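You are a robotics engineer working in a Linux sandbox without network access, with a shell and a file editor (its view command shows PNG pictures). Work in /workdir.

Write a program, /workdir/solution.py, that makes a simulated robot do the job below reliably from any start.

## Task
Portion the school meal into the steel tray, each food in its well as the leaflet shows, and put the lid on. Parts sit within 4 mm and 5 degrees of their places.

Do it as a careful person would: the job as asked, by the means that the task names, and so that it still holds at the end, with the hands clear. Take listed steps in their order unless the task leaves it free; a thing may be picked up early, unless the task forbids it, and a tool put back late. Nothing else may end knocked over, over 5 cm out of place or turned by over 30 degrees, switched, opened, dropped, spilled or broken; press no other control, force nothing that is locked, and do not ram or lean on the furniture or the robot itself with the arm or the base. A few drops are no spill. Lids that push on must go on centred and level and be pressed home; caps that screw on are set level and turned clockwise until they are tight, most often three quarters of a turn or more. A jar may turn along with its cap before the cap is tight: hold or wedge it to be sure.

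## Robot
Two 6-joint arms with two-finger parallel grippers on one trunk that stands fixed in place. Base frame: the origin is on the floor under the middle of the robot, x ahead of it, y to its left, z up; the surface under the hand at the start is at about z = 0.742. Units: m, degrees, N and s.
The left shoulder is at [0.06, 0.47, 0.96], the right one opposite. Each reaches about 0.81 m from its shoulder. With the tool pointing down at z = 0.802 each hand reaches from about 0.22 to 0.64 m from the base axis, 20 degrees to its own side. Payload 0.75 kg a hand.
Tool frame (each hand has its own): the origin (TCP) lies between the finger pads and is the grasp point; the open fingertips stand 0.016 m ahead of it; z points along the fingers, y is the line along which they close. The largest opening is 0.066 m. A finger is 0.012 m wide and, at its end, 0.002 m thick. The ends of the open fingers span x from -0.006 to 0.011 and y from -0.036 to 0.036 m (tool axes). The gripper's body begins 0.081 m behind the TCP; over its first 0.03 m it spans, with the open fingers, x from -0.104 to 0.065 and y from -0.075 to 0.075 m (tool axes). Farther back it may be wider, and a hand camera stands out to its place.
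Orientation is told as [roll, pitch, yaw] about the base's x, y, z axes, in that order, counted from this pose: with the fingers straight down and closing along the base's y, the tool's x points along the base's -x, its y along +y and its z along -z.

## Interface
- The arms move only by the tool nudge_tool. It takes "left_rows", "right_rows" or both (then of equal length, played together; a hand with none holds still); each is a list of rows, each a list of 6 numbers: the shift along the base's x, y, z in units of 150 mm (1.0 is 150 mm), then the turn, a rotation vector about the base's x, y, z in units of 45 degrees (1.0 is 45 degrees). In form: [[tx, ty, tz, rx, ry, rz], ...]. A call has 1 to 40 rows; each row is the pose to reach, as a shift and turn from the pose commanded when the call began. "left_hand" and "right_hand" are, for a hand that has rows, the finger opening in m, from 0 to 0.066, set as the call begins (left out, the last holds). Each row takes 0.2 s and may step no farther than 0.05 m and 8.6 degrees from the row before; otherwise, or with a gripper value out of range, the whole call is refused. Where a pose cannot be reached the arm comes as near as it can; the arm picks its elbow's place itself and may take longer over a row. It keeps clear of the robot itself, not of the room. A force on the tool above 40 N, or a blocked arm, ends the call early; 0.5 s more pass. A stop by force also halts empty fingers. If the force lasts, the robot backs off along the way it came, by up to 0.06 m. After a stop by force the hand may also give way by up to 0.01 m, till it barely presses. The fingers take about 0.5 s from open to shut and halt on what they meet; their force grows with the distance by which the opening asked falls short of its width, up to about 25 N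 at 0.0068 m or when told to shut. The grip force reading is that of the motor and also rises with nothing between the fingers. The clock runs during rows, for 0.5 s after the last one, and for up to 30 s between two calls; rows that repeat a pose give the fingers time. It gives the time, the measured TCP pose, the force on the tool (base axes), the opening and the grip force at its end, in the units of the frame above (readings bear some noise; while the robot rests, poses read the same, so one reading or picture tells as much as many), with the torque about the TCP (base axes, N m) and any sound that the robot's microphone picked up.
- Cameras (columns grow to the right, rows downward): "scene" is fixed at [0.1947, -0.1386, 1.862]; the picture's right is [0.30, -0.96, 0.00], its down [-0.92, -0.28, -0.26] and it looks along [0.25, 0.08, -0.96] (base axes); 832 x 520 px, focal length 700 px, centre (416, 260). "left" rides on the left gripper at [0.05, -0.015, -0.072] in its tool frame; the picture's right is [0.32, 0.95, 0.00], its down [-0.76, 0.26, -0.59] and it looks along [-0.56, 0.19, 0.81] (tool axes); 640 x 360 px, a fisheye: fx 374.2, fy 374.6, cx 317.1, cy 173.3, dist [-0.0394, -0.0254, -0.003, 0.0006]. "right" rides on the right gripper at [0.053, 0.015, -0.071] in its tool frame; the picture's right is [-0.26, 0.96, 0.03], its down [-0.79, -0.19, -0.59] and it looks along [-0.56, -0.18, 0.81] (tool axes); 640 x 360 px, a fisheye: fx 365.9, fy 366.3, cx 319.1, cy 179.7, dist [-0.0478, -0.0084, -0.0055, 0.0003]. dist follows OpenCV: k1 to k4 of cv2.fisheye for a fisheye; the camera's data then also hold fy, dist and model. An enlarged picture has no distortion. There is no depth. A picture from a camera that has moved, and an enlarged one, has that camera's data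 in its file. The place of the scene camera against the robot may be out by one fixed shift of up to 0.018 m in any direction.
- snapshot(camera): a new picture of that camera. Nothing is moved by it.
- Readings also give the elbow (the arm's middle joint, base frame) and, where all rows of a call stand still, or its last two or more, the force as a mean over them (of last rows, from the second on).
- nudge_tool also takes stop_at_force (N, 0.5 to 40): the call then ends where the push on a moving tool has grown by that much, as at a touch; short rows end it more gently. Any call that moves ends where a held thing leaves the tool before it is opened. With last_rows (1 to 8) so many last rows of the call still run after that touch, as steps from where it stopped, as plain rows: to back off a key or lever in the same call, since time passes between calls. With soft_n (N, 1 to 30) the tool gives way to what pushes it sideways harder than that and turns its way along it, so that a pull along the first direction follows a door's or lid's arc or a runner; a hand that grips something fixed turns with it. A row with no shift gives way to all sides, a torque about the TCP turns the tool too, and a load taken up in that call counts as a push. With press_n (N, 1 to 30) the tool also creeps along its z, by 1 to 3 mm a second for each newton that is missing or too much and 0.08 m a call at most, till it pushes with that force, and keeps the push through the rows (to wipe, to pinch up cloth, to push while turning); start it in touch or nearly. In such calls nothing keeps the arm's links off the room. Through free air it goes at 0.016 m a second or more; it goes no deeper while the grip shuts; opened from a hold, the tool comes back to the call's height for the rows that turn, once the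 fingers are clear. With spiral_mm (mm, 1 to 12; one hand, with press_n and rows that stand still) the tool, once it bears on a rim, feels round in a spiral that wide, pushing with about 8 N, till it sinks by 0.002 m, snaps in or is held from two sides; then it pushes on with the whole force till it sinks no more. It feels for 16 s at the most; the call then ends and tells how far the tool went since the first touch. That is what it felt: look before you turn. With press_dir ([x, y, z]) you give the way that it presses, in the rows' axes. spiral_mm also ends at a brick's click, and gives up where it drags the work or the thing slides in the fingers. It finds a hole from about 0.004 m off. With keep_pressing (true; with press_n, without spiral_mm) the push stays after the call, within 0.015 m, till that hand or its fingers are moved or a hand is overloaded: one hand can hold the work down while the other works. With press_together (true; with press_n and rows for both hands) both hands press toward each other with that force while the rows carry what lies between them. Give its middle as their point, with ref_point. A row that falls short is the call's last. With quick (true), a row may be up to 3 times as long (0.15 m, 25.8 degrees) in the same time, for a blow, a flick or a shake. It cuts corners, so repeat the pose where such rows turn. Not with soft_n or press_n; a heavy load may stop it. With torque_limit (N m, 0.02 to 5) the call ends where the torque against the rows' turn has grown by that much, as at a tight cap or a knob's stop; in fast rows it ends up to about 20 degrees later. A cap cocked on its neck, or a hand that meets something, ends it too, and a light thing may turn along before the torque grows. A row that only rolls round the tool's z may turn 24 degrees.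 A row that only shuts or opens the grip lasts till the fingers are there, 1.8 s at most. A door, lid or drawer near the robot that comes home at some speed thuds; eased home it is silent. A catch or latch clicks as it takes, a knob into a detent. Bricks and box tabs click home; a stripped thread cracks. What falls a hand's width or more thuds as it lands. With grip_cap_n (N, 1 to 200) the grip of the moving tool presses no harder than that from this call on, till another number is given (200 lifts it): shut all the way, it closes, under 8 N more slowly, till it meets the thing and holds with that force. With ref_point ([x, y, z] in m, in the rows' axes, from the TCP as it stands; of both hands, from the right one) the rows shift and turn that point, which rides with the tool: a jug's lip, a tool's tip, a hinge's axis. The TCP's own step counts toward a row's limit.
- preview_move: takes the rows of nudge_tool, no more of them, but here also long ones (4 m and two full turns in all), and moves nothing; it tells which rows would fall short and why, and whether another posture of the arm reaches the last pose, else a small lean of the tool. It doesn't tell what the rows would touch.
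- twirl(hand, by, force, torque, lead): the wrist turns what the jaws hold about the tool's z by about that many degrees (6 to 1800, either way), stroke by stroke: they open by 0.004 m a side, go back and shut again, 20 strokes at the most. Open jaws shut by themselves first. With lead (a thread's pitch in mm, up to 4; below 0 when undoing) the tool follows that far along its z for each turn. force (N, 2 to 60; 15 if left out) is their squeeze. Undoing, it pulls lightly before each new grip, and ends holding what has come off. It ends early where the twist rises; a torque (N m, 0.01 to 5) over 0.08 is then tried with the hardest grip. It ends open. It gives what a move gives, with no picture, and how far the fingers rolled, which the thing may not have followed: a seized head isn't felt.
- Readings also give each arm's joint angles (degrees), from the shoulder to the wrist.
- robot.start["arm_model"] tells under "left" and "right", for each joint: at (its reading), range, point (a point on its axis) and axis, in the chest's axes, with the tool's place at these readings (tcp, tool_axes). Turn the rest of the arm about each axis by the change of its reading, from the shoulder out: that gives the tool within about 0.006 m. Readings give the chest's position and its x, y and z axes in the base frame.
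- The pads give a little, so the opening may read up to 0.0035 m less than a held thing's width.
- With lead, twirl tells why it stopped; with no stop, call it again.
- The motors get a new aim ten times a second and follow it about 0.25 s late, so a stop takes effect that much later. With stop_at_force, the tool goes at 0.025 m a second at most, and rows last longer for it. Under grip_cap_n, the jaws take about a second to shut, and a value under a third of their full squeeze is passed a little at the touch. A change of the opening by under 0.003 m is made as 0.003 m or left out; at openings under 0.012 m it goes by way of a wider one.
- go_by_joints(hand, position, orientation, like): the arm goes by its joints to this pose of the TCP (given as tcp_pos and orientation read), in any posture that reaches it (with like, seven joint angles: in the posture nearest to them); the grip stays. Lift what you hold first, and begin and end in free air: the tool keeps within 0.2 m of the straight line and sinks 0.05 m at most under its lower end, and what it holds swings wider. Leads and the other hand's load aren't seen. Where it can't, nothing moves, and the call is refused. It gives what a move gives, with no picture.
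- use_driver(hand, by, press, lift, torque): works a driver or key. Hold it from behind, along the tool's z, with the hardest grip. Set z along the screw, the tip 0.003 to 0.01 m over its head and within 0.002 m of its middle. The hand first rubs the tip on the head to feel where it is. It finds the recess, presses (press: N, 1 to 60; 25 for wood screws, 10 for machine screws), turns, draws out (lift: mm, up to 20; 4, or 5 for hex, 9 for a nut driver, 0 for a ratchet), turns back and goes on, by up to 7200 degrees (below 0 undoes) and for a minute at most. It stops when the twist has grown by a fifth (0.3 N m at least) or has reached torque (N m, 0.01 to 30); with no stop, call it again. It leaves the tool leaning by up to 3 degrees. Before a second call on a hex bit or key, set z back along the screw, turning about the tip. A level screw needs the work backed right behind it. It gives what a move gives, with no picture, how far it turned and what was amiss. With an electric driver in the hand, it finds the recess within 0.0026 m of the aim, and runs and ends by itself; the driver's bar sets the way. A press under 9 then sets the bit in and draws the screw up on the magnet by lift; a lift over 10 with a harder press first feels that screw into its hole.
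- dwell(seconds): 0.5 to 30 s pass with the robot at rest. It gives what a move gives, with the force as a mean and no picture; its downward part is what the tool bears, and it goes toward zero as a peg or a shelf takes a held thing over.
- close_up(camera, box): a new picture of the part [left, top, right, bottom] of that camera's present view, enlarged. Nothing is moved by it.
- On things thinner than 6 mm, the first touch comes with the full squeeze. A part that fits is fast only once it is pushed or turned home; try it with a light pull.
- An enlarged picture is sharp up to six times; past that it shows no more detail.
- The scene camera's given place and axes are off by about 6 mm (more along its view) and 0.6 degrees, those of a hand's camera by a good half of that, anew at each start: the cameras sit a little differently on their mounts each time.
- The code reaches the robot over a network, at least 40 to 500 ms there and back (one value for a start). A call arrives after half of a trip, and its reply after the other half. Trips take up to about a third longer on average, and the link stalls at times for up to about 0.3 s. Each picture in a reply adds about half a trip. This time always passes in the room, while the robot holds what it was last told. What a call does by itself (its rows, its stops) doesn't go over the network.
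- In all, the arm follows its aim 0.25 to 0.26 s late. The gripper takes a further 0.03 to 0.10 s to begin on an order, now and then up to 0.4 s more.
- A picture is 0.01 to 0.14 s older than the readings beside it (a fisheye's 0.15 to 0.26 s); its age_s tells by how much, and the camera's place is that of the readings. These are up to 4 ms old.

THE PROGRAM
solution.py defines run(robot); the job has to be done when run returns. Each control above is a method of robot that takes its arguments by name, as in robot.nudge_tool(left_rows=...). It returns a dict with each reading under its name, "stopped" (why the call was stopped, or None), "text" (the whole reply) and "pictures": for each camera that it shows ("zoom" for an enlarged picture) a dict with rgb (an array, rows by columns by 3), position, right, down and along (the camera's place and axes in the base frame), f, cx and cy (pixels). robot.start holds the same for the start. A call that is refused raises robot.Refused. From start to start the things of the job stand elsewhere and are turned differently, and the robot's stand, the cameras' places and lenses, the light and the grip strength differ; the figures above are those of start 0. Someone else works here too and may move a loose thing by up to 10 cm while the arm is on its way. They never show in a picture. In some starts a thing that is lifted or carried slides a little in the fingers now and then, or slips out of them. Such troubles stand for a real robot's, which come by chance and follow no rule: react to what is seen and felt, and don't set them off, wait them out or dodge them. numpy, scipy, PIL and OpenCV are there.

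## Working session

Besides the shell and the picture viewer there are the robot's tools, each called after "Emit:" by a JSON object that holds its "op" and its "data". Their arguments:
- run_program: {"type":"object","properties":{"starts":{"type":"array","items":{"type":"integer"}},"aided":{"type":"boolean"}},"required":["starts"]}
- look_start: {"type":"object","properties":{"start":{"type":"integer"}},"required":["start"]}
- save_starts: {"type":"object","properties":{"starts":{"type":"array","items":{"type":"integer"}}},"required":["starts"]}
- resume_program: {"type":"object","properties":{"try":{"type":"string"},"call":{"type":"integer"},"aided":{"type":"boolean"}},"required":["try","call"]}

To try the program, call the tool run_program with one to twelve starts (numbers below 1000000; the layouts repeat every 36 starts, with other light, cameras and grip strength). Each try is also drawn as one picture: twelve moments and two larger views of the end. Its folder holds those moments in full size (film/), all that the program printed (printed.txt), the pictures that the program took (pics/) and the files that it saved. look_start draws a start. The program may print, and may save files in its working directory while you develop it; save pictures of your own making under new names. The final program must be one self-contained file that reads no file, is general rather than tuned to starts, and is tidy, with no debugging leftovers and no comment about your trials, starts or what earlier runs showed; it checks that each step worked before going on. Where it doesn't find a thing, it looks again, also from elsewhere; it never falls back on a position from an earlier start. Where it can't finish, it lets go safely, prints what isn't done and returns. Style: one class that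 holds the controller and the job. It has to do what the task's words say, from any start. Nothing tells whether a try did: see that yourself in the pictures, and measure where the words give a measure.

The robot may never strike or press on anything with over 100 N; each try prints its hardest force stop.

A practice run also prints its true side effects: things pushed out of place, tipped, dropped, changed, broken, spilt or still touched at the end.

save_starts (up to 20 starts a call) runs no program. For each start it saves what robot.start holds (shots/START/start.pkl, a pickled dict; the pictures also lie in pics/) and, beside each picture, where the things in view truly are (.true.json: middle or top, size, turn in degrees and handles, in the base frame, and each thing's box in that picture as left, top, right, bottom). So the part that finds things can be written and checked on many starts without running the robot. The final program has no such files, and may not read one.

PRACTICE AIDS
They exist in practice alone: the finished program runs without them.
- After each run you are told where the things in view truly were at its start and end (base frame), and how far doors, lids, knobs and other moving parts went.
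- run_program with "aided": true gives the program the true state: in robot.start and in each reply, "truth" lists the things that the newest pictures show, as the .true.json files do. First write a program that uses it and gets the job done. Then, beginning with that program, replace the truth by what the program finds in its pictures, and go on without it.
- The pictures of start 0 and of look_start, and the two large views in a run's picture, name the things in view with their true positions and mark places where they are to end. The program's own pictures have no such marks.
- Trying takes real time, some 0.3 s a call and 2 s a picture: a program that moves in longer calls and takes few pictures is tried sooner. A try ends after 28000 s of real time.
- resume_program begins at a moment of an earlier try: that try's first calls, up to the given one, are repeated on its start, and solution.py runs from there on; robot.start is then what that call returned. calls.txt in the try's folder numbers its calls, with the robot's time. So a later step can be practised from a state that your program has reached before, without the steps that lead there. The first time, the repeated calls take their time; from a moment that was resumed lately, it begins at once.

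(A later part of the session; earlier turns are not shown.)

```bash
cd /workdir && cat src/a_head.py src/b_things.py
```

```text
"""Portions the school meal into the steel tray and puts the lid on.

Lengths are in metres and angles in degrees. Poses are 4 x 4 matrices in the base frame; a hand's
pose is that of the point midway between its fingertips.
"""
from itertools import combinations, product
from types import SimpleNamespace

import cv2
import numpy as np
from scipy import ndimage
from scipy.optimize import linear_sum_assignment
from scipy.spatial.transform import Rotation

inv, norm = np.linalg.inv, np.linalg.norm


# ---------------------------------------------------------------------------------- geometry

def shift(x=0.0, y=0.0, z=0.0):
    """Translation; arrays give a stack of them."""
    step = np.stack(np.broadcast_arrays(x, y, z), -1)
    pose = np.tile(np.eye(4), step.shape[:-1] + (1, 1))
    pose[..., :3, 3] = step
    return pose


def turn(axis, degrees):
    """Rotation about 'x', 'y' or 'z'; an array gives a stack of them."""
    angle = np.radians(degrees)
    i, j = {'x': (1, 2), 'y': (2, 0), 'z': (0, 1)}[axis]
    pose = np.tile(np.eye(4), np.shape(angle) + (1, 1))
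    pose[..., i, i] = pose[..., j, j] = np.cos(angle)
    pose[..., j, i], pose[..., i, j] = np.sin(angle), -np.sin(angle)
    return pose


def frame(position, rotation):
    pose = shift(*position)
    pose[:3, :3] = rotation.as_matrix()
    return pose


def level(x, y, z, yaw):
    return shift(x, y, z) @ turn('z', yaw)


def yaw_of(pose):
    return np.degrees(np.arctan2(pose[..., 1, 0], pose[..., 0, 0]))


def wrap(angle, period=360.0):
    return (angle + period / 2) % period - period / 2


def carry(pose, points):
    """Points moved by a pose, or by each of a stack of poses."""
    return points @ np.swapaxes(pose[..., :3, :3], -1, -2) + pose[..., None, :3, 3]


def difference(start, end):
    """Shift and rotation vector, in base axes, that lead from one pose to another."""
    spin = Rotation.from_matrix(end[:3, :3] @ start[:3, :3].T)
    return np.r_[end[:3, 3] - start[:3, 3], spin.as_rotvec(degrees=True)]


def displaced(pose, change):
    """The inverse of difference."""
    spin = Rotation.from_rotvec(change[3:], degrees=True) * Rotation.from_matrix(pose[:3, :3])
    return frame(pose[:3, 3] + change[:3], spin)


def grid(*axes):
    """All combinations of the values given, as one flat array for each axis."""
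    return [a.ravel() for a in np.meshgrid(*axes, indexing='ij')]


# ------------------------------------------------------------------------------------- robot

HANDS = ('left', 'right')
SHOULDER = {'left': np.array([0.06, 0.47, 0.96]), 'right': np.array([0.06, -0.47, 0.96])}
SENSE = {'left': np.array([-1, 1, 1, -1, 1, -1]), 'right': np.ones(6)}
UPPER_ARM, ELBOW_BEND = np.hypot(0.3, 0.06), np.degrees(np.arctan2(0.06, 0.3))
FOREARM, WRIST = 0.3, 0.1997
JOINT_RANGE = np.array([[-165, -95, 24, -165, -100, -166], [165, 66, 170, 165, 120, 166]])
TIP = shift(0.0035, 0, 0.016)
TOOL_DOWN = turn('y', 180)
WIDE = 0.066
PARKED = np.array([-50, -8, 93, 0, 90, -50])
CALIBRATION_POSTURES = np.array([
    [41, -1, 86, 0, 83, -4], [52, 20, 70, -30, 80, -20], [23, 17, 53, 37, 94, 46],
    [49, 32, 46, 12, 94, 12], [40, -39, 111, -42, 59, -102], [-24, -8, 93, 31, 64, -154],
    [-13, 19, 101, 61, 81, -59], [8, 14, 145, 129, 77, -65], [5, -5, 90, 0, 80, 20],
    [25, -10, 88, 25, 70, 125]])
# Expected size of the errors that calibration finds. For each arm: six joint offsets, the shift of
# its base, and the shift and turn of its camera; last, the shift and turn of the scene camera.
ARM_ERRORS = [1.2] * 3 + [3.0] * 3 + [0.005] * 3 + [0.003] * 3 + [0.25] * 3
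ERROR_SIZE = np.array(ARM_ERRORS * 2 + [0.012] * 3 + [0.5] * 3)


def forward(hand, joints):
    """TCP pose for the six joint angles."""
    a, b, c, d, e, f = np.moveaxis(joints * SENSE[hand], -1, 0)
    return (shift(*SHOULDER[hand]) @ turn('z', a) @ turn('y', b + ELBOW_BEND) @ shift(z=UPPER_ARM)
            @ turn('y', c - ELBOW_BEND) @ shift(z=FOREARM)
            @ turn('z', d) @ turn('y', e) @ turn('z', f) @ shift(z=WRIST))


def inverse(hand, tcp, flipped=False):
    """Joint angles for a TCP pose; a pose out of reach gives a stretched arm."""
    x, y, z = np.moveaxis(tcp[..., :3, 3] - WRIST * tcp[..., :3, 2] - SHOULDER[hand], -1, 0)
    span = np.clip(np.sqrt(x * x + y * y + z * z), 0.02, UPPER_ARM + FOREARM - 1e-6)
    a = np.degrees(np.arctan2(y, x))
    rise = np.arccos((UPPER_ARM ** 2 + span ** 2 - FOREARM ** 2) / (2 * UPPER_ARM * span))
    b = np.degrees(np.arctan2(np.hypot(x, y), z) - rise)
    c = np.degrees(np.arccos((span ** 2 - UPPER_ARM ** 2 - FOREARM ** 2)
                             / (2 * UPPER_ARM * FOREARM)))
    m = turn('y', -b - c) @ turn('z', -a) @ tcp
    s = -1 if flipped else 1
    d, e, f = np.degrees([np.arctan2(s * m[..., 1, 2], s * m[..., 0, 2]),
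                          s * np.arccos(np.clip(m[..., 2, 2], -1, 1)),
                          np.arctan2(s * m[..., 2, 1], -s * m[..., 2, 0])])
    return np.stack([a, b - ELBOW_BEND, c + ELBOW_BEND, d, e, f], -1) * SENSE[hand]


def in_range(joints, spare=0.0):
    return np.all((joints > JOINT_RANGE[0] + spare) & (joints < JOINT_RANGE[1] - spare), -1)


def joint_lag(joints):
    """How far each joint's command must lead it against weight, and against friction."""
    forearm = FOREARM * np.sin(np.radians(joints[1] + joints[2]))
    reach = forearm + UPPER_ARM * np.sin(np.radians(joints[1] + ELBOW_BEND))
    return (np.array([0, -2.42 * reach, -2.0 * forearm, 0, 0.05, 0]),
            np.array([0.25, 0.05 + 1.5 * abs(reach), 0.5, 0.15, 0.16, 0.24]))


def finger_points(opening, side, depths):
    """Corners of one finger's cross sections at these distances from its tip."""
    depth, edge, outer = grid(depths, (-1, 1), (0, 1))
    return np.c_[edge * (0.0052 + 0.24 * depth) - 0.04 * depth,
                 side * (opening / 2 + 0.04 * depth + outer * (0.002 + 0.29 * depth)), -depth]


def project(view, points):
    local = carry(inv(view.pose), points)
    return view.centre + view.focal * local[..., :2] / np.maximum(local[..., 2:], 1e-3)


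def rays(view, pixels):
    """Unit rays through pixels, in the camera's axes."""
    ray = np.c_[(pixels - view.centre) / view.focal, np.ones(len(pixels))]
    return ray / norm(ray, axis=1, keepdims=True)


def sample(image, pixels):
    return cv2.remap(image, np.clip(pixels, -9, 9999).astype(np.float32), None, cv2.INTER_LINEAR)


def blank_out(view, mask, points):
    """Clears the part of a mask that the convex body with these points covers."""
    pixels = np.clip(project(view, points), -9999, 9999).round().astype(np.int32)
    cv2.fillConvexPoly(mask, cv2.convexHull(pixels), 0)


# ------------------------------------------------------------------------------------ things
# Shapes are written in millimetres at nominal size, round the middle of the thing's foot. The
# tray's x points to its three dots and its y to the small wells.

def ring(half_x, half_y, radius, z, x=0.0, y=0.0):
    """A level rectangle with rounded corners."""
    quarter, angle = np.radians(grid((0, 90, 180, 270), np.linspace(0, 90, 7)))
    corner = np.sign(np.c_[np.cos(quarter + 0.7), np.sin(quarter + 0.7)])
    flat = (corner * [half_x - radius, half_y - radius] + [x, y]
            + radius * np.c_[np.cos(quarter + angle), np.sin(quarter + angle)])
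    return np.c_[flat, np.full(len(flat), z)] / 1000


def disc(radius, z, x=0.0, y=0.0):
    return ring(radius, radius, radius, z, x, y)


def egg(middle, radii):
    up, around = np.radians(grid(np.arange(-75, 76, 25), np.arange(0, 360, 15)))
    ball = np.c_[np.cos(up) * np.cos(around), np.cos(up) * np.sin(around), np.sin(up)]
    return (ball * radii + middle) / 1000


def prism(half_outline, height):
    return np.array([(x, side * y, z) for x, y in half_outline
                     for side in (-1, 1) for z in (0, height)]) / 1000


# Half sizes, corner radius and middle of each well at the rim.
WELLS = [(42.5, 41.7, 15, -89.9, 52.3), (42.5, 41.7, 15, 0, 52.3), (42.5, 41.7, 15, 89.9, 52.3),
         (49.5, 49.5, 49.5, -83.0, -44.5), (80.4, 49.6, 15, 52.2, -44.4)]
RIM, WELL_FLOOR, WELL_TAPER, DIVIDER = 0.045, 0.004, 0.0088, 0.0079
PAN_FLOOR, PAN_RIM, PAN_WALL = 0.0043, 0.023, 0.02
LID_FOOT, LID_HEIGHT = 0.0475, 0.015
WORK_AREA = (0.55, -0.15, 0.742), (0.42, 0.75)  # middle and half size

# A thing is a list of convex outlines, each with the way in which its inside differs from the
# outside; CONTRAST gives that as weights of red, green and blue.
CONTRAST = {'steel': (1, -1, 0), 'blue': (0, -1, 1), 'warm': (1, 0, -1),
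            'dark': (-0.1, -0.1, -0.1), 'orange': (1, -0.5, -0.5)}
SHAPES = {
    'tray': [(np.r_[ring(142.5, 104, 17, 44), ring(142.5, 104, 17, 38)], 'steel')]
    + [(ring(a, b, r, 45, x, y), 'dark') for a, b, r, x, y in WELLS]
    + [(disc(3.6, 45.5, 137.7, y), 'orange') for y in (-11.7, 0, 11.7)],
    'lid': [(np.r_[ring(147.7, 109.2, 20, 0), ring(147.7, 109.2, 20, 6),
                   ring(141.7, 103.2, 14, 15)], 'steel'), (disc(21, 15), 'orange')],
    'pan': [(np.r_[ring(160, 145, 25, 21), ring(145, 130, 15, 0)], 'blue')],
    'rice': [(np.r_[disc(22, 0), disc(22, 30), disc(17.5, 37)], 'warm')],
    'corn': [(np.r_[disc(22.5, 0), disc(22.5, 35)], 'warm')],
    'tempeh': [(np.r_[ring(28, 16.5, 4, 0), ring(31, 19.5, 7, 4), ring(31, 19.5, 7, 12),
                      ring(28, 16.5, 4, 16)], 'warm')],
    'melon': [(prism([(-29.6, 4), (-28.5, 14), (-26, 24), (29.6, 17.3)], 23), 'warm')],
    'drumstick': [(np.r_[egg((-10, 0, 15), (24, 22, 15)), egg((15, 0, 13), (9, 8, 8))], 'warm'),
                  (egg((27, 0, 12), (7, 5.5, 5.5)), 'warm')]}


def thing_at(kind, pose, scale=1.0):
    return SimpleNamespace(kind=kind, pose=pose, scale=scale, match=0.0, seen=0.0)


def body(thing):
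    """All points of a thing's shape, in the base frame."""
    return carry(thing.pose, np.vstack([points for points, _ in SHAPES[thing.kind]]) * thing.scale)


def half_size(thing):
    return np.vstack([points for points, _ in SHAPES[thing.kind]]).max(0) * thing.scale


# ------------------------------------------------------------------------------------ seeing

def likeness(rgb, look):
    """From 0 to 1, how much each pixel has the given look."""
    red, green, blue = np.moveaxis(np.log(rgb + 8), -1, 0)
    if look == 'dark':
        return np.clip((5.5 - green) / 2, 0, 1)
    score = {'table': lambda: np.minimum(green - red - 0.13, green - blue + 0.1),
             'steel': lambda: red - green + 0.14,
             'blue': lambda: np.minimum(blue - green - 0.14, blue - red - 0.35),
             'warm': lambda: 0.5 * (red - blue + 0.25),
             'orange': lambda: red - np.maximum(green, blue) - 0.13}[look]()
    return np.clip(0.5 + 5 * score, 0, 1)


def plan_view(views, middle, half, cell):
    """The views' colours on a level plane round a point, and how far each is to be trusted."""
    x, y = np.meshgrid(*[np.arange(-round(h / cell), round(h / cell) + 1) * cell for h in half],
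                       indexing='ij')
    points = np.dstack([x, y, 0 * x]) + middle
    layers = []
    for view in views:
        pixels, sight = project(view, points), view.pose[:3, 3] - points
        trust = sample(view.mask, pixels) * (sight[..., 2] / norm(sight, axis=2)) ** 3
        layers.append((sample(view.rgb, pixels), trust.astype(np.float32)))
    return SimpleNamespace(points=points, cell=cell, layers=layers)


def evidence(plan, look):
    total = sum(trust * likeness(rgb, look) for rgb, trust in plan.layers)
    return (total + 0.01) / (sum(trust for _, trust in plan.layers) + 0.02)


def search(plan, kind, scale, yaws, band):
    """For each yaw and each cell of a plan view, how well a thing's outlines would fit there."""
    side = int((norm(half_size(thing_at(kind, None, scale))[:2]) + band) / plan.cell) + 2
    stamps = {}
    for points, look in SHAPES[kind]:
        inside = np.zeros((2 * side + 1,) * 2, np.uint8)
        corners = (16 * (points[:, 1::-1] * scale / plan.cell + side)).astype(np.int32)
        cv2.fillConvexPoly(inside, cv2.convexHull(corners), 1, shift=4)
        stamps[look] = stamps.get(look, 0) + inside.astype(np.float32)
    scores = np.zeros((len(yaws),) + plan.points.shape[:2], np.float32)
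    for look, inside in stamps.items():
        stamp = inside - cv2.GaussianBlur(inside, None, band / plan.cell / 2)
        stamp *= {'dark': 4, 'orange': 0.3}.get(look, 1) / np.maximum(stamp, 0).sum()
        seen = evidence(plan, look)
        for score, yaw in zip(scores, yaws):
            spin = cv2.getRotationMatrix2D((side, side), float(yaw), 1)
            score += cv2.filter2D(seen, -1, cv2.warpAffine(stamp, spin, stamp.shape))
    return scores


def outline(view, thing, spacing):
    """Points on a thing's outlines in one view, their outward directions and their contrasts."""
    hulls, found = [], []
    for points, look in SHAPES[thing.kind]:
        pixels = project(view, carry(thing.pose, points * thing.scale)).astype(np.float32)
        loop = cv2.convexHull(pixels, returnPoints=False).ravel()
        loop = np.r_[loop, loop[0]]
        sides = np.diff(points[loop], axis=0)
        ends = np.cumsum(norm(sides, axis=1) + 1e-9)
        along = np.linspace(0, ends[-1], max(int(ends[-1] / spacing), 12), endpoint=False) + 1e-4
        i = np.searchsorted(ends, along)
        back = (ends[i] - along) / (norm(sides[i], axis=1) + 1e-9)
        outward = np.diff(pixels[loop], axis=0)[i, ::-1] * [1, -1]
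        found.append(np.c_[points[loop[i + 1]] - sides[i] * back[:, None],
                           outward / (norm(outward, axis=1, keepdims=True) + 1e-9),
                           np.tile(CONTRAST[look], (len(i), 1))])
        hulls.append(pixels[loop])
    if thing.kind == 'drumstick':
        for i, hull in enumerate(hulls[::-1]):
            pixels = project(view, carry(thing.pose, found[i][:, :3] * thing.scale))
            found[i] = found[i][[cv2.pointPolygonTest(hull, tuple(p), False) < 0 for p in pixels]]
    return np.hsplit(np.vstack(found), [3, 5])


def adjusted(thing, change):
    return thing_at(thing.kind, displaced(thing.pose, change[:6]), thing.scale + change[6])


def edge_profiles(view, mask, thing, spread, offsets):
    """Edge strength across the outline, and how far each unit of spread would move the outline."""
    points, outward, weights = outline(view, thing, 0.003 if half_size(thing)[0] < 0.1 else 0.007)
    placed = [carry(t.pose, points * t.scale)
              for t in [thing] + [adjusted(thing, 0.01 * change) for change in np.diag(spread)]]
    pixels = project(view, np.array(placed))
    pixel_size = (norm(rays(view, pixels[0] + outward) - rays(view, pixels[0]), axis=1)
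                  * norm(placed[0] - view.pose[:3, 3], axis=1))
    slopes = 100 * np.sum((pixels[1:] - pixels[0]) * outward, 2).T * pixel_size[:, None]
    taps = pixels[0][:, None] + outward[:, None] * (offsets / pixel_size[:, None])[..., None]
    colours = sample(view.rgb, taps)
    profile = np.sum(colours * weights[:, None], 2) / (colours.mean((1, 2))[:, None] + 25)
    blur = max(1.5, 0.6 * np.median(pixel_size) / (offsets[1] - offsets[0]))
    edges = -2.5 * blur * ndimage.gaussian_filter1d(profile, blur, order=1, mode='nearest')
    clear = ndimage.minimum_filter1d(sample(mask, taps), int(4 * blur) + 1)
    visible = clear[:, len(offsets) // 2] > 0
    return (edges * clear)[visible], slopes[visible], pixel_size[visible], [visible.mean()]


def fit(thing, views, spread, reach, hidden_by=()):
    """Moves a thing's model onto its outlines in the views.

    spread tells how unsure x, y, z, the three turns and the scale are, and reach how far off the
    outlines may be. The result's match is the share of the outline in view that lies on an edge,
    and its seen how many whole outlines' worth were in view."""
    spread, state, masks = np.array(spread, float), np.zeros(7), [v.mask.copy() for v in views]
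    for (view, mask), other in product(zip(views, masks), hidden_by):
        blank_out(view, mask, body(other))
    for stage, span in enumerate(np.maximum(reach * np.array([1, 0.6, 0.35, 0.2, 0.1]), 0.0025)):
        offsets = np.linspace(-1.3, 1.3, 53) * span
        now = adjusted(thing, state * spread)
        edges, slopes, pixel_size, seen = map(np.concatenate, zip(*[
            edge_profiles(view, mask, now, spread, offsets) for view, mask in zip(views, masks)]))
        if len(edges) < 8:
            return thing_at(thing.kind, thing.pose, thing.scale)
        strength, rows = np.tanh(np.maximum(edges, 0) / 0.2), np.arange(len(edges))
        if stage == 0:
            steps = np.zeros((15 * 15 * 9, 7))
            steps[:, [0, 1, 5]] = np.transpose(grid(*[np.linspace(-1, 1, n) for n in (15, 15, 9)]))
            steps *= np.minimum(span / (np.abs(slopes).max(0) + 1e-9), 2.5)
            taps = np.clip(steps @ slopes.T / (offsets[1] - offsets[0]) + 26.5, 0, 52).astype(int)
            state += steps[np.argmax(strength[rows, taps].mean(1) - 0.003 * np.sum(steps ** 2, 1))]
            continue
        peaks = strength * (edges == ndimage.maximum_filter1d(edges, 7))
        best = np.argmax(peaks * np.exp(-2 * (offsets / span) ** 2), 1)
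        found, noise = offsets[best], np.hypot(span / 6, 0.6 * pixel_size)
        step = np.zeros(7)
        for slack in (3, 2, 1.5, 1, 1):
            miss = (found - slopes @ step) / noise / slack
            weighted = slopes.T * peaks[rows, best] / noise ** 2 / (1 + miss ** 2 / 2) ** 2 / 4
            step = np.linalg.solve(weighted @ slopes + np.eye(7), weighted @ found - state)
        state += step
    result = adjusted(thing, state * spread)
    close = np.abs(found - slopes @ step) < np.hypot(0.0012, pixel_size)
    result.match, result.seen = np.mean(close & (peaks[rows, best] > 0.25)), seen.sum()
    result.miss = found - slopes @ step #DEV
    return result


def steep_views(views, thing, most=8):
    """The views that show most of a thing from above."""
    def worth(view):
        sight = view.pose[:3, 3] - thing.pose[:3, 3]
        return sample(view.mask, project(view, body(thing)[None])).mean() * sight[2] / norm(sight)
    return [view for view in sorted(views, key=worth, reverse=True)[:most] if worth(view) > 0.1]


def locate(guess, views, half, unsure=(0.0, 0.0), hidden_by=()):
    """Finds the tray, lid or pan at any yaw within a half size round a guess; None if it fails.

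    unsure tells how far the guess's height and scale may be off."""
    foot = guess.pose[2, 3]
    plan = plan_view(views, guess.pose[:3, 3] + [0, 0, half_size(guess)[2]], half, 0.004)
    yaws = np.arange(0, 360 if guess.kind == 'tray' else 180, 4)
    scores, found = search(plan, guess.kind, guess.scale, yaws, 0.016), []
    for _ in range(4):
        k, i, j = np.unravel_index(scores.argmax(), scores.shape)
        scores[np.arange(k - 4, k + 5) % len(yaws), max(i - 6, 0):i + 7, max(j - 6, 0):j + 7] = 0
        thing = thing_at(guess.kind, level(*plan.points[i, j, :2], foot, yaws[k]), guess.scale)
        chosen = steep_views(views, thing)
        if chosen:
            for reach in (0.022, 0.008):
                thing = fit(thing, chosen, (0.01, 0.01, unsure[0], 0, 0, 3, unsure[1]), reach,
                            hidden_by)
            found.append(thing)
    best = max(found, key=lambda t: t.match * min(t.seen, 0.7), default=None)
    if best:best.others = sorted(round(t.match, 2) for t in found if norm(difference(t.pose, best.pose) / ([0.01] * 3 + [5] * 3)) > 1)[-1:] #DEV
    return best if best and best.match > 0.45 else None
```

```bash
cd /workdir && cat src/d_class.py dev/rec.py dev/off.py dev/t6.py
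```

```text
class MealPacker:
    """Controller and job. A step that can't be done raises RuntimeError."""

    def __init__(self, robot):
        self.robot = robot
        self.reading = robot.start
        self.errors = np.zeros(len(ERROR_SIZE))
        self.aim = {hand: self.read_tcp(hand) for hand in HANDS}
        self.bias = {hand: np.zeros(6) for hand in HANDS}
        self.mount = {hand: inv(self.aim[hand]) @ self.stated_pose(robot.start['pictures'][hand])
                      for hand in HANDS}
        self.gain = {camera: np.ones(3) for camera in HANDS + ('scene',)}
        #INIT

    # -------------------------------------------------------------------------------- moving

    def read_tcp(self, hand):
        spin = Rotation.from_euler('xyz', self.reading[hand + '_orientation'], degrees=True)
        return frame(self.reading[hand + '_tcp_pos'], spin) @ TOOL_DOWN

    def flipped(self, hand):
        return self.reading[hand + '_joint angles'][5] < 0

    def joints(self, hand):
        return inverse(hand, self.read_tcp(hand), self.flipped(hand))

    def gap(self, hand):
        return self.reading[hand + '_finger_gap']

    def arm_errors(self, hand):
        """Joint offsets, base shift and camera displacement of an arm."""
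        first = HANDS.index(hand) * len(ARM_ERRORS)
        return np.split(self.errors[first:first + len(ARM_ERRORS)], [6, 9])

    def pose(self, hand, joints=None):
        """Where the hand truly is, now or at these joint readings."""
        offsets, base, _ = self.arm_errors(hand)
        joints = self.joints(hand) if joints is None else joints
        return shift(*base) @ forward(hand, joints + offsets) @ TIP

    def joints_for(self, hand, pose, flipped=False):
        offsets, base, _ = self.arm_errors(hand)
        return inverse(hand, shift(*-base) @ pose @ inv(TIP), flipped) - offsets

    def send(self, hand, aims, opening=None, hold=0, pace=1.0, **options):
        """Commands these TCP poses in turn; tells whether the arm went through them all."""
        path, last = [], self.aim[hand]
        for aim in aims:
            step = difference(last, aim)
            count = int(max(norm(step[:3]) / 0.048, norm(step[3:]) / 8.2) / pace) + 1
            path += [displaced(last, step * (i + 1) / count) for i in range(count)]
            last = aim
        path += [last] * hold
        if opening is not None:
            options[hand + '_hand'] = float(np.clip(opening, 0, WIDE))
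        for first in range(0, len(path), 40):
            part = path[first:first + 40]
            rows = [difference(self.aim[hand], p) / np.repeat([0.15, 45], 3) for p in part]
            options[hand + '_rows'] = np.array(rows).tolist()
            self.reading = self.robot.nudge_tool(**options)
            self.aim[hand] = part[-1]
            if self.reading['stopped']:
                self.aim[hand] = self.read_tcp(hand)
                return False
        return True

    def swing(self, hand, joints, pace=1.0, **options):
        """Moves through free air, all joints turning evenly."""
        start = inverse(hand, self.aim[hand], self.flipped(hand))
        end = joints + joint_lag(joints)[0] + self.bias[hand]
        poses = forward(hand, np.linspace(start, end, 21))
        steps = np.array([difference(a, b) for a, b in zip(poses, poses[1:])])
        longest = max(norm(steps[:, :3], axis=1).max() / 0.046, norm(steps[:, 3:], axis=1).max() / 8)
        path = np.linspace(start, end, int(20 * longest / pace) + 2)[1:]
        return self.send(hand, forward(hand, path), **options)

    def glide(self, hand, *goals, step=0.012, hold=1, **options):
        """Moves in straight lines through the goals, leading each joint by its lag."""
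        poses = [self.pose(hand)]
        for goal in goals:
            start, change = poses[-1], difference(poses[-1], goal)
            count = int(max(norm(change[:3]), norm(change[3:]) / 300) / step) + 1
            poses += [displaced(start, change * (i + 1) / count) for i in range(count)]
        path = self.joints_for(hand, np.array(poses), self.flipped(hand))
        sag, friction = joint_lag(path[0])
        lead = inverse(hand, self.aim[hand], self.flipped(hand)) - path[0] - sag - self.bias[hand]
        side, aims = np.clip(lead / friction, -1, 1), []
        for before, joints in zip(path, path[1:]):
            side = np.clip(side + (joints - before) / 0.06, -1, 1)
            sag, friction = joint_lag(joints)
            aims.append(joints + sag + self.bias[hand] + side * friction)
        return self.send(hand, forward(hand, np.array(aims)), hold=hold, **options)

    def settle(self, hand, goal, within=0.001, tries=5, **options):
        """Glides to a pose in free air and corrects till the readings agree with it."""
        for _ in range(tries):
            if not self.glide(hand, goal, hold=2, **options):
                return False
            miss = self.joints_for(hand, goal, self.flipped(hand)) - self.joints(hand)
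            self.bias[hand] = np.clip(self.bias[hand] + 0.35 * np.clip(miss, -1, 1), -2, 2)
            error = difference(self.pose(hand), goal)
            if norm(error[:3]) < within and norm(error[3:]) < 600 * within:
                break
        return True

    def set_fingers(self, hand, opening, hold=3, **options):
        return self.send(hand, [], opening, hold, **options)

    def park(self, hand):
        self.swing(hand, PARKED)

    # ------------------------------------------------------------------------------- cameras

    @staticmethod
    def stated_pose(picture):
        axes = np.c_[picture['right'], picture['down'], picture['along']]
        return frame(picture['position'], Rotation.from_matrix(axes))

    def camera_on_hand(self, hand):
        return inv(TIP) @ displaced(self.mount[hand], self.arm_errors(hand)[2])

    def camera_pose(self, view):
        if view.camera == 'scene':
            return displaced(view.stated, self.errors[-6:])
        return self.pose(view.camera, view.joints) @ self.camera_on_hand(view.camera)

    def picture(self, camera, middle, half):
        """An enlarged picture of a window that is given in tangents from the camera's axis."""
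        lens = self.robot.start['pictures'][camera]
        size = np.array(np.shape(lens['rgb'])[1::-1])
        aspect = size[1] / size[0] if camera == 'scene' else 0.02
        corners = np.array(middle) + np.outer([-half, half], [1, aspect])
        if camera != 'scene':
            tangent = norm(corners, axis=1, keepdims=True)
            corners *= np.arctan(tangent) / tangent
        box = np.sort([lens['cx'], lens['cy']] + lens['f'] * corners, 0)
        extent = np.clip(box[1] - box[0], 24, size)
        first = np.clip(box.mean(0) - extent / 2, 0, size - extent)
        reply = self.robot.close_up(camera=camera, box=[int(b) for b in (*first, *first + extent)])
        shot = reply['pictures']['zoom']
        view = SimpleNamespace(camera=camera, raw=np.asarray(shot['rgb'], np.uint8),
                               stated=self.stated_pose(shot), focal=shot['f'],
                               centre=np.array([shot['cx'], shot['cy']]) - 0.5)
        if camera != 'scene':
            view.opening = self.gap(camera)
            view.joints = inverse(camera, view.stated @ inv(self.mount[camera]),
                                  self.flipped(camera))
        return self.develop(view)

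    def develop(self, view):
        """Gives a picture its true pose and colours, and a mask that leaves the fingers out."""
        view.pose = self.camera_pose(view)
        view.rgb = (view.raw * self.gain[view.camera]).astype(np.float32)
        view.mask = np.ones(view.raw.shape[:2], np.uint8)
        if view.camera != 'scene':
            view.hand_pose = self.pose(view.camera, view.joints)
            for side in (-1, 1):
                finger = finger_points(view.opening, side, (0, 0.07, 0.085))
                blank_out(view, view.mask, carry(view.hand_pose, finger))
            view.mask = cv2.erode(view.mask, np.ones((3, 3)), iterations=int(view.focal / 70))
        return view

    def look(self, camera, target, radius):
        """A picture centred on a point, showing about that radius round it."""
        if camera == 'scene':
            eye = displaced(self.stated_pose(self.robot.start['pictures'][camera]), self.errors[-6:])
        else:
            eye = self.pose(camera) @ self.camera_on_hand(camera)
        local = carry(inv(eye), np.array([target]))[0]
        return self.picture(camera, local[:2] / local[2],
                            min(radius / local[2] * (1.6 if camera == 'scene' else 1.1), 1.2))

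    def viewpoint(self, hand, target, distance, unlike=None):
        """Joint angles that show a point to the hand's camera, beside the fingers and from above."""
        bearing = np.degrees(np.arctan2(*(target - SHOULDER[hand])[1::-1]))
        slant, yaw = grid((0, 12, 24, 36, 48), np.arange(-180, 180, 15))
        poses = (level(*target, bearing) @ turn('y', -slant) @ level(0, 0, distance, yaw)
                 @ TOOL_DOWN @ turn('y', 6) @ shift(*-self.camera_on_hand(hand)[:3, 3]))
        joints = self.joints_for(hand, poses)
        cost = slant + 0.1 * np.abs(joints[:, 3]) + 0.03 * np.abs(joints[:, 5])
        cost += 0.05 * np.abs(joints - self.joints(hand)).max(1)
        if unlike is not None:
            cost += 40 * (np.abs(joints[:, 5] - unlike[5]) < 70)
        usable = in_range(joints, 3) & (joints[:, 4] > 15) & (np.abs(joints[:, 3]) < 100)
        if not usable.any():
            raise RuntimeError(f'the {hand} hand finds no place to look from')
        return joints[np.argmin(np.where(usable, cost, np.inf))]

    def overlook(self, hand, target, radius, distance=0.36, unlike=None):
        self.swing(hand, self.viewpoint(hand, target, distance, unlike), hold=3)
        return self.look(hand, target, radius)

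    # --------------------------------------------------------------------------- calibration

    def calibrate(self):
        """Finds the errors of arms and cameras from features that many pictures have in common."""
        for hand in HANDS:
            self.reading = self.robot.go_by_joints(
                hand=hand, position=list(self.reading[hand + '_tcp_pos']),
                orientation=list(self.reading[hand + '_orientation']),
                like=list(self.reading[hand + '_joint angles']))
            self.park(hand)
        lens = self.robot.start['pictures']['scene']
        field = np.array([lens['cx'], lens['cy']]) / lens['f']
        views = [self.picture('scene', field * quarter, 0.55 * field[0])
                 for quarter in product((-0.45, 0.45), repeat=2)]
        for hand in HANDS:
            for joints in CALIBRATION_POSTURES:
                self.swing(hand, joints, hold=3, opening=WIDE)
                views.append(self.picture(hand, (0, -0.3), 1.1))
            self.park(hand)
        matches = self.match_features(views)
        for scale in (0.1, 0.05, 0.03, 0.02, 0.01, 0.006, 0.004, 0.003, 0.002, 0.002, 0.002):
            now, miss, slopes = self.errors, self.ray_misses(views, matches), []
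            for nudge in np.diag(ERROR_SIZE):
                self.errors = now + 0.01 * nudge
                slopes.append((self.ray_misses(views, matches) - miss) / 0.01)
            weighted = np.array(slopes) / (2 * scale * (1 + (miss / scale) ** 2)) ** 2
            step = np.linalg.solve(weighted @ np.transpose(slopes) + np.eye(len(now)),
                                   weighted @ miss + now / ERROR_SIZE)
            self.errors = now - step * ERROR_SIZE
        if np.sum(np.abs(self.ray_misses(views, matches)) < 0.002) < 300:
            raise RuntimeError('the cameras could not be calibrated')
        self.balance_colours(views)
        return views

    def balance_colours(self, views):
        """Makes the fingers grey in the hands' pictures, and the scene's colours agree with these."""
        for hand in HANDS:
            fingers = np.vstack([v.raw[v.mask == 0][::20] for v in views if v.camera == hand]) + 1.0
            self.gain[hand] = 1 / np.median(fingers / fingers.mean(1, keepdims=True), 0)
        self.gain['scene'] = np.ones(3)
        plan = plan_view([self.develop(view) for view in views], *WORK_AREA, 0.01)
        tints, seen = [], True
        for cameras in (HANDS, ('scene',)):
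            total = sum(rgb * trust[..., None] for (rgb, trust), view in zip(plan.layers, views)
                        if view.camera in cameras) + 1e-3
            tints.append(total / total.mean(2, keepdims=True))
            seen = seen & (total.min(2) > 10)
        self.gain['scene'] = np.median((tints[0] / tints[1])[seen], 0)
        for view in views:
            self.develop(view)

    @staticmethod
    def match_features(views):
        """Rows of two view numbers and the two rays under which they show the same feature."""
        sift = cv2.SIFT_create(1800, contrastThreshold=0.02, enable_precise_upscale=True)
        found, matches = {}, []
        for i, view in enumerate(views):
            spots, codes = sift.detectAndCompute(cv2.cvtColor(view.raw, cv2.COLOR_RGB2GRAY),
                                                 view.mask)
            if len(spots) > 10:
                found[i] = (rays(view, np.array([spot.pt for spot in spots])),
                            np.sqrt(codes / codes.sum(1, keepdims=True)))
        for i, j in combinations(found, 2):
            if norm(views[i].pose[:3, 3] - views[j].pose[:3, 3]) < 0.03:
                continue
            distance = 1 - found[i][1] @ found[j][1].T
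            nearest = distance.argmin(1)
            best, second = np.partition(distance, 1, axis=1)[:, :2].T
            good = (distance.argmin(0)[nearest] == np.arange(len(best))) & (best < 0.64 * second)
            matches.append(np.c_[np.tile([i, j], (good.sum(), 1)), found[i][0][good],
                                 found[j][0][nearest[good]]])
        return np.vstack(matches)

    def ray_misses(self, views, matches):
        """The angle, in radians, by which each pair of matched rays fails to meet."""
        poses = np.array([self.camera_pose(view) for view in views])
        first, second = poses[matches[:, :2].T.astype(int)]
        a = np.einsum('nij,nj->ni', first[:, :3, :3], matches[:, 2:5])
        b = np.einsum('nij,nj->ni', second[:, :3, :3], matches[:, 5:8])
        baseline = second[:, :3, 3] - first[:, :3, 3]
        across_a, across_b = np.cross(baseline, a), np.cross(baseline, b)
        return np.sum(across_a * b, 1) / np.sqrt(np.sum(across_a ** 2 + across_b ** 2, 1))

import pickle as _pk, traceback as _tb
class Rec:
    def __init__(s,robot):
        s._r=robot;s.start=robot.start;s.Refused=robot.Refused;s.log=[('start',{},s._pack(robot.start))];s.last=robot.start;s.truth=robot.start.get('truth',[])
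    def _pack(s,r):
        r=dict(r);r['pictures']={k:dict(c,rgb=cv2.imencode('.png',np.asarray(c['rgb']))[1]) for k,c in r.get('pictures',{}).items()};return r
    def __getattr__(s,n):
        def f(**kw):
            try:r=getattr(s._r,n)(**kw)
            except s.Refused as e:
                s.log.append((n,kw,str(e)));print('REFUSED',len(s.log)-1,n,e);raise
            s.log.append((n,kw,s._pack(r)));s.last=r
            if r.get('stopped'):print('STOP',len(s.log)-1,r['stopped'])
            return r
        return f
def run(robot):
    rec=Rec(robot);m=Dev(rec)
    try:m.run()
    except Exception:print(_tb.format_exc())
    finally:_pk.dump(dict(log=rec.log,errors=m.errors,extra=getattr(m,'extra',None)),open('log.pkl','wb'))
def thing(r,name,k=0):
    t=[x for x in r['truth'] if x['name']==name]
    return t[k] if len(t)>k else None
"""offline helpers: load(run dir) -> (packer with calibration, views, log)"""
import sys,glob,pickle,time,os
os.chdir('/workdir')
exec(compile(''.join(open(f).read() for f in sorted(glob.glob('src/*.py'))),'/workdir/v/all.py','exec'))
open('v/all.py','w').write(''.join(open(f).read() for f in sorted(glob.glob('src/*.py'))))
np.set_printoptions(precision=2,suppress=True,linewidth=170)
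def unpack(r):return dict(r,pictures={k:dict(c,rgb=cv2.imdecode(c['rgb'],1)) for k,c in r['pictures'].items()})
class Fake:
    Refused=KeyError
    def close_up(s,**kw):return s.next
def load(d,pick=None):
    D=pickle.load(open(d+'/log.pkl','rb'));L=D['log'];f=Fake();f.start=unpack(L[0][2]);m=MealPacker(f);m.errors=D['errors'];V=[];m.extra=D.get('extra')
    for i,(n,kw,r) in enumerate(L):
        if isinstance(r,str):continue
        if 'left_tcp_pos' in r:m.reading=r
        if n=='close_up' and (pick is None or pick(i,len(V))):
            f.next=unpack(r);v=m.picture(kw['camera'],(0,0.1),1);v.call=i;v.truth=r.get('truth');V.append(v)
    m.balance_colours(V[:24])
    return m,[m.develop(v) for v in V],L
def truths(L,name):
    for n,kw,r in L:
        t=[x for x in (r.get('truth',[]) if not isinstance(r,str) else []) if x['name']==name]
        if t:return t
def show(ims,cols,H=None,f='v/a.png'):
    out=[]
    for i in ims:
        i=np.clip(i,0,255).astype(np.uint8);i=cv2.cvtColor(i,cv2.COLOR_GRAY2BGR if i.ndim==2 else cv2.COLOR_RGB2BGR)
        out.append(cv2.resize(i,(i.shape[1]*H//i.shape[0],H),interpolation=cv2.INTER_AREA) if H else i)
    rows=[np.hstack(out[i:i+cols]) for i in range(0,len(out),cols)];W=max(r.shape[1] for r in rows)
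    cv2.imwrite(f,np.vstack([np.pad(r,((0,0),(0,W-r.shape[1]),(0,0))) for r in rows]))
def dots(im,uv,col=(255,0,255),r=1):
    for p in np.clip(np.reshape(uv,(-1,2)),-99,9999):cv2.circle(im,(int(round(p[0]*8)),int(round(p[1]*8))),int(r*8),col,-1,cv2.LINE_AA,3)
    return im
if os.path.exists('v/a.png'):os.remove('v/a.png')

NAMES={'tray':'school meal tray','lid':'school meal tray lid','pan':'serving pan','rice':'rice round','corn':'corn cob piece','tempeh':'tempeh block','melon':'watermelon piece','drumstick':'fried drumstick'}
YAW0={'tray':90,'lid':90,'pan':90,'melon':90}
def true_pose(kind,t):return level(*t['centre'][:2],t['foot_top_z'][0],t['yaw']+YAW0.get(kind,0))
def draw(v,things,im=None,col=(255,0,255)):
    im=np.ascontiguousarray(np.clip(v.rgb,0,255).astype(np.uint8)) if im is None else im
    for t in things:dots(im,project(v,carry(t.pose,outline(v,t,0.004)[0]*t.scale)),col,.7)
    return im
from off import *
T=[]
def rep(t,L):
    if t is None:return 'NONE'
    x=truths(L,NAMES[t.kind])[0];e=difference(true_pose(t.kind,x),t.pose)
    return f"{t.kind} {(e[:3]*1000).round(1)} {wrap(e[5],360 if t.kind=='tray' else 180):.1f} L{2000*half_size(t)[0]-x['size'][1]*1000:.1f} m{t.match:.2f}{[float(x) for x in getattr(t,'others',[])]} |"
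if __name__=='__main__':
  for d in sys.argv[1:]:
    m,V,L=load(d);t0=time.time();mid=shift(*WORK_AREA[0])
    lid=locate(thing_at('lid',mid@shift(z=LID_FOOT)),V[:24],WORK_AREA[1],(0.01,0.03));mid[2,3]=lid.pose[2,3]-LID_FOOT*lid.scale
    tray=locate(thing_at('tray',mid,lid.scale),V[:24],WORK_AREA[1],(0.003,0.01),[lid])
    pan=locate(thing_at('pan',mid),V[:24],WORK_AREA[1],(0.002,0.06))
    print(d[-2:],rep(lid,L),rep(tray,L),rep(pan,L),round(time.time()-t0,1))
    pickle.dump([dict(vars(t)) for t in(lid,tray,pan)],open(d+'/big.pkl','wb'))
    if len(T)<6:T+=[draw(V[-2],[lid]),draw(V[-4],[tray]),draw(V[-6],[pan])]
  show(T,3)
```

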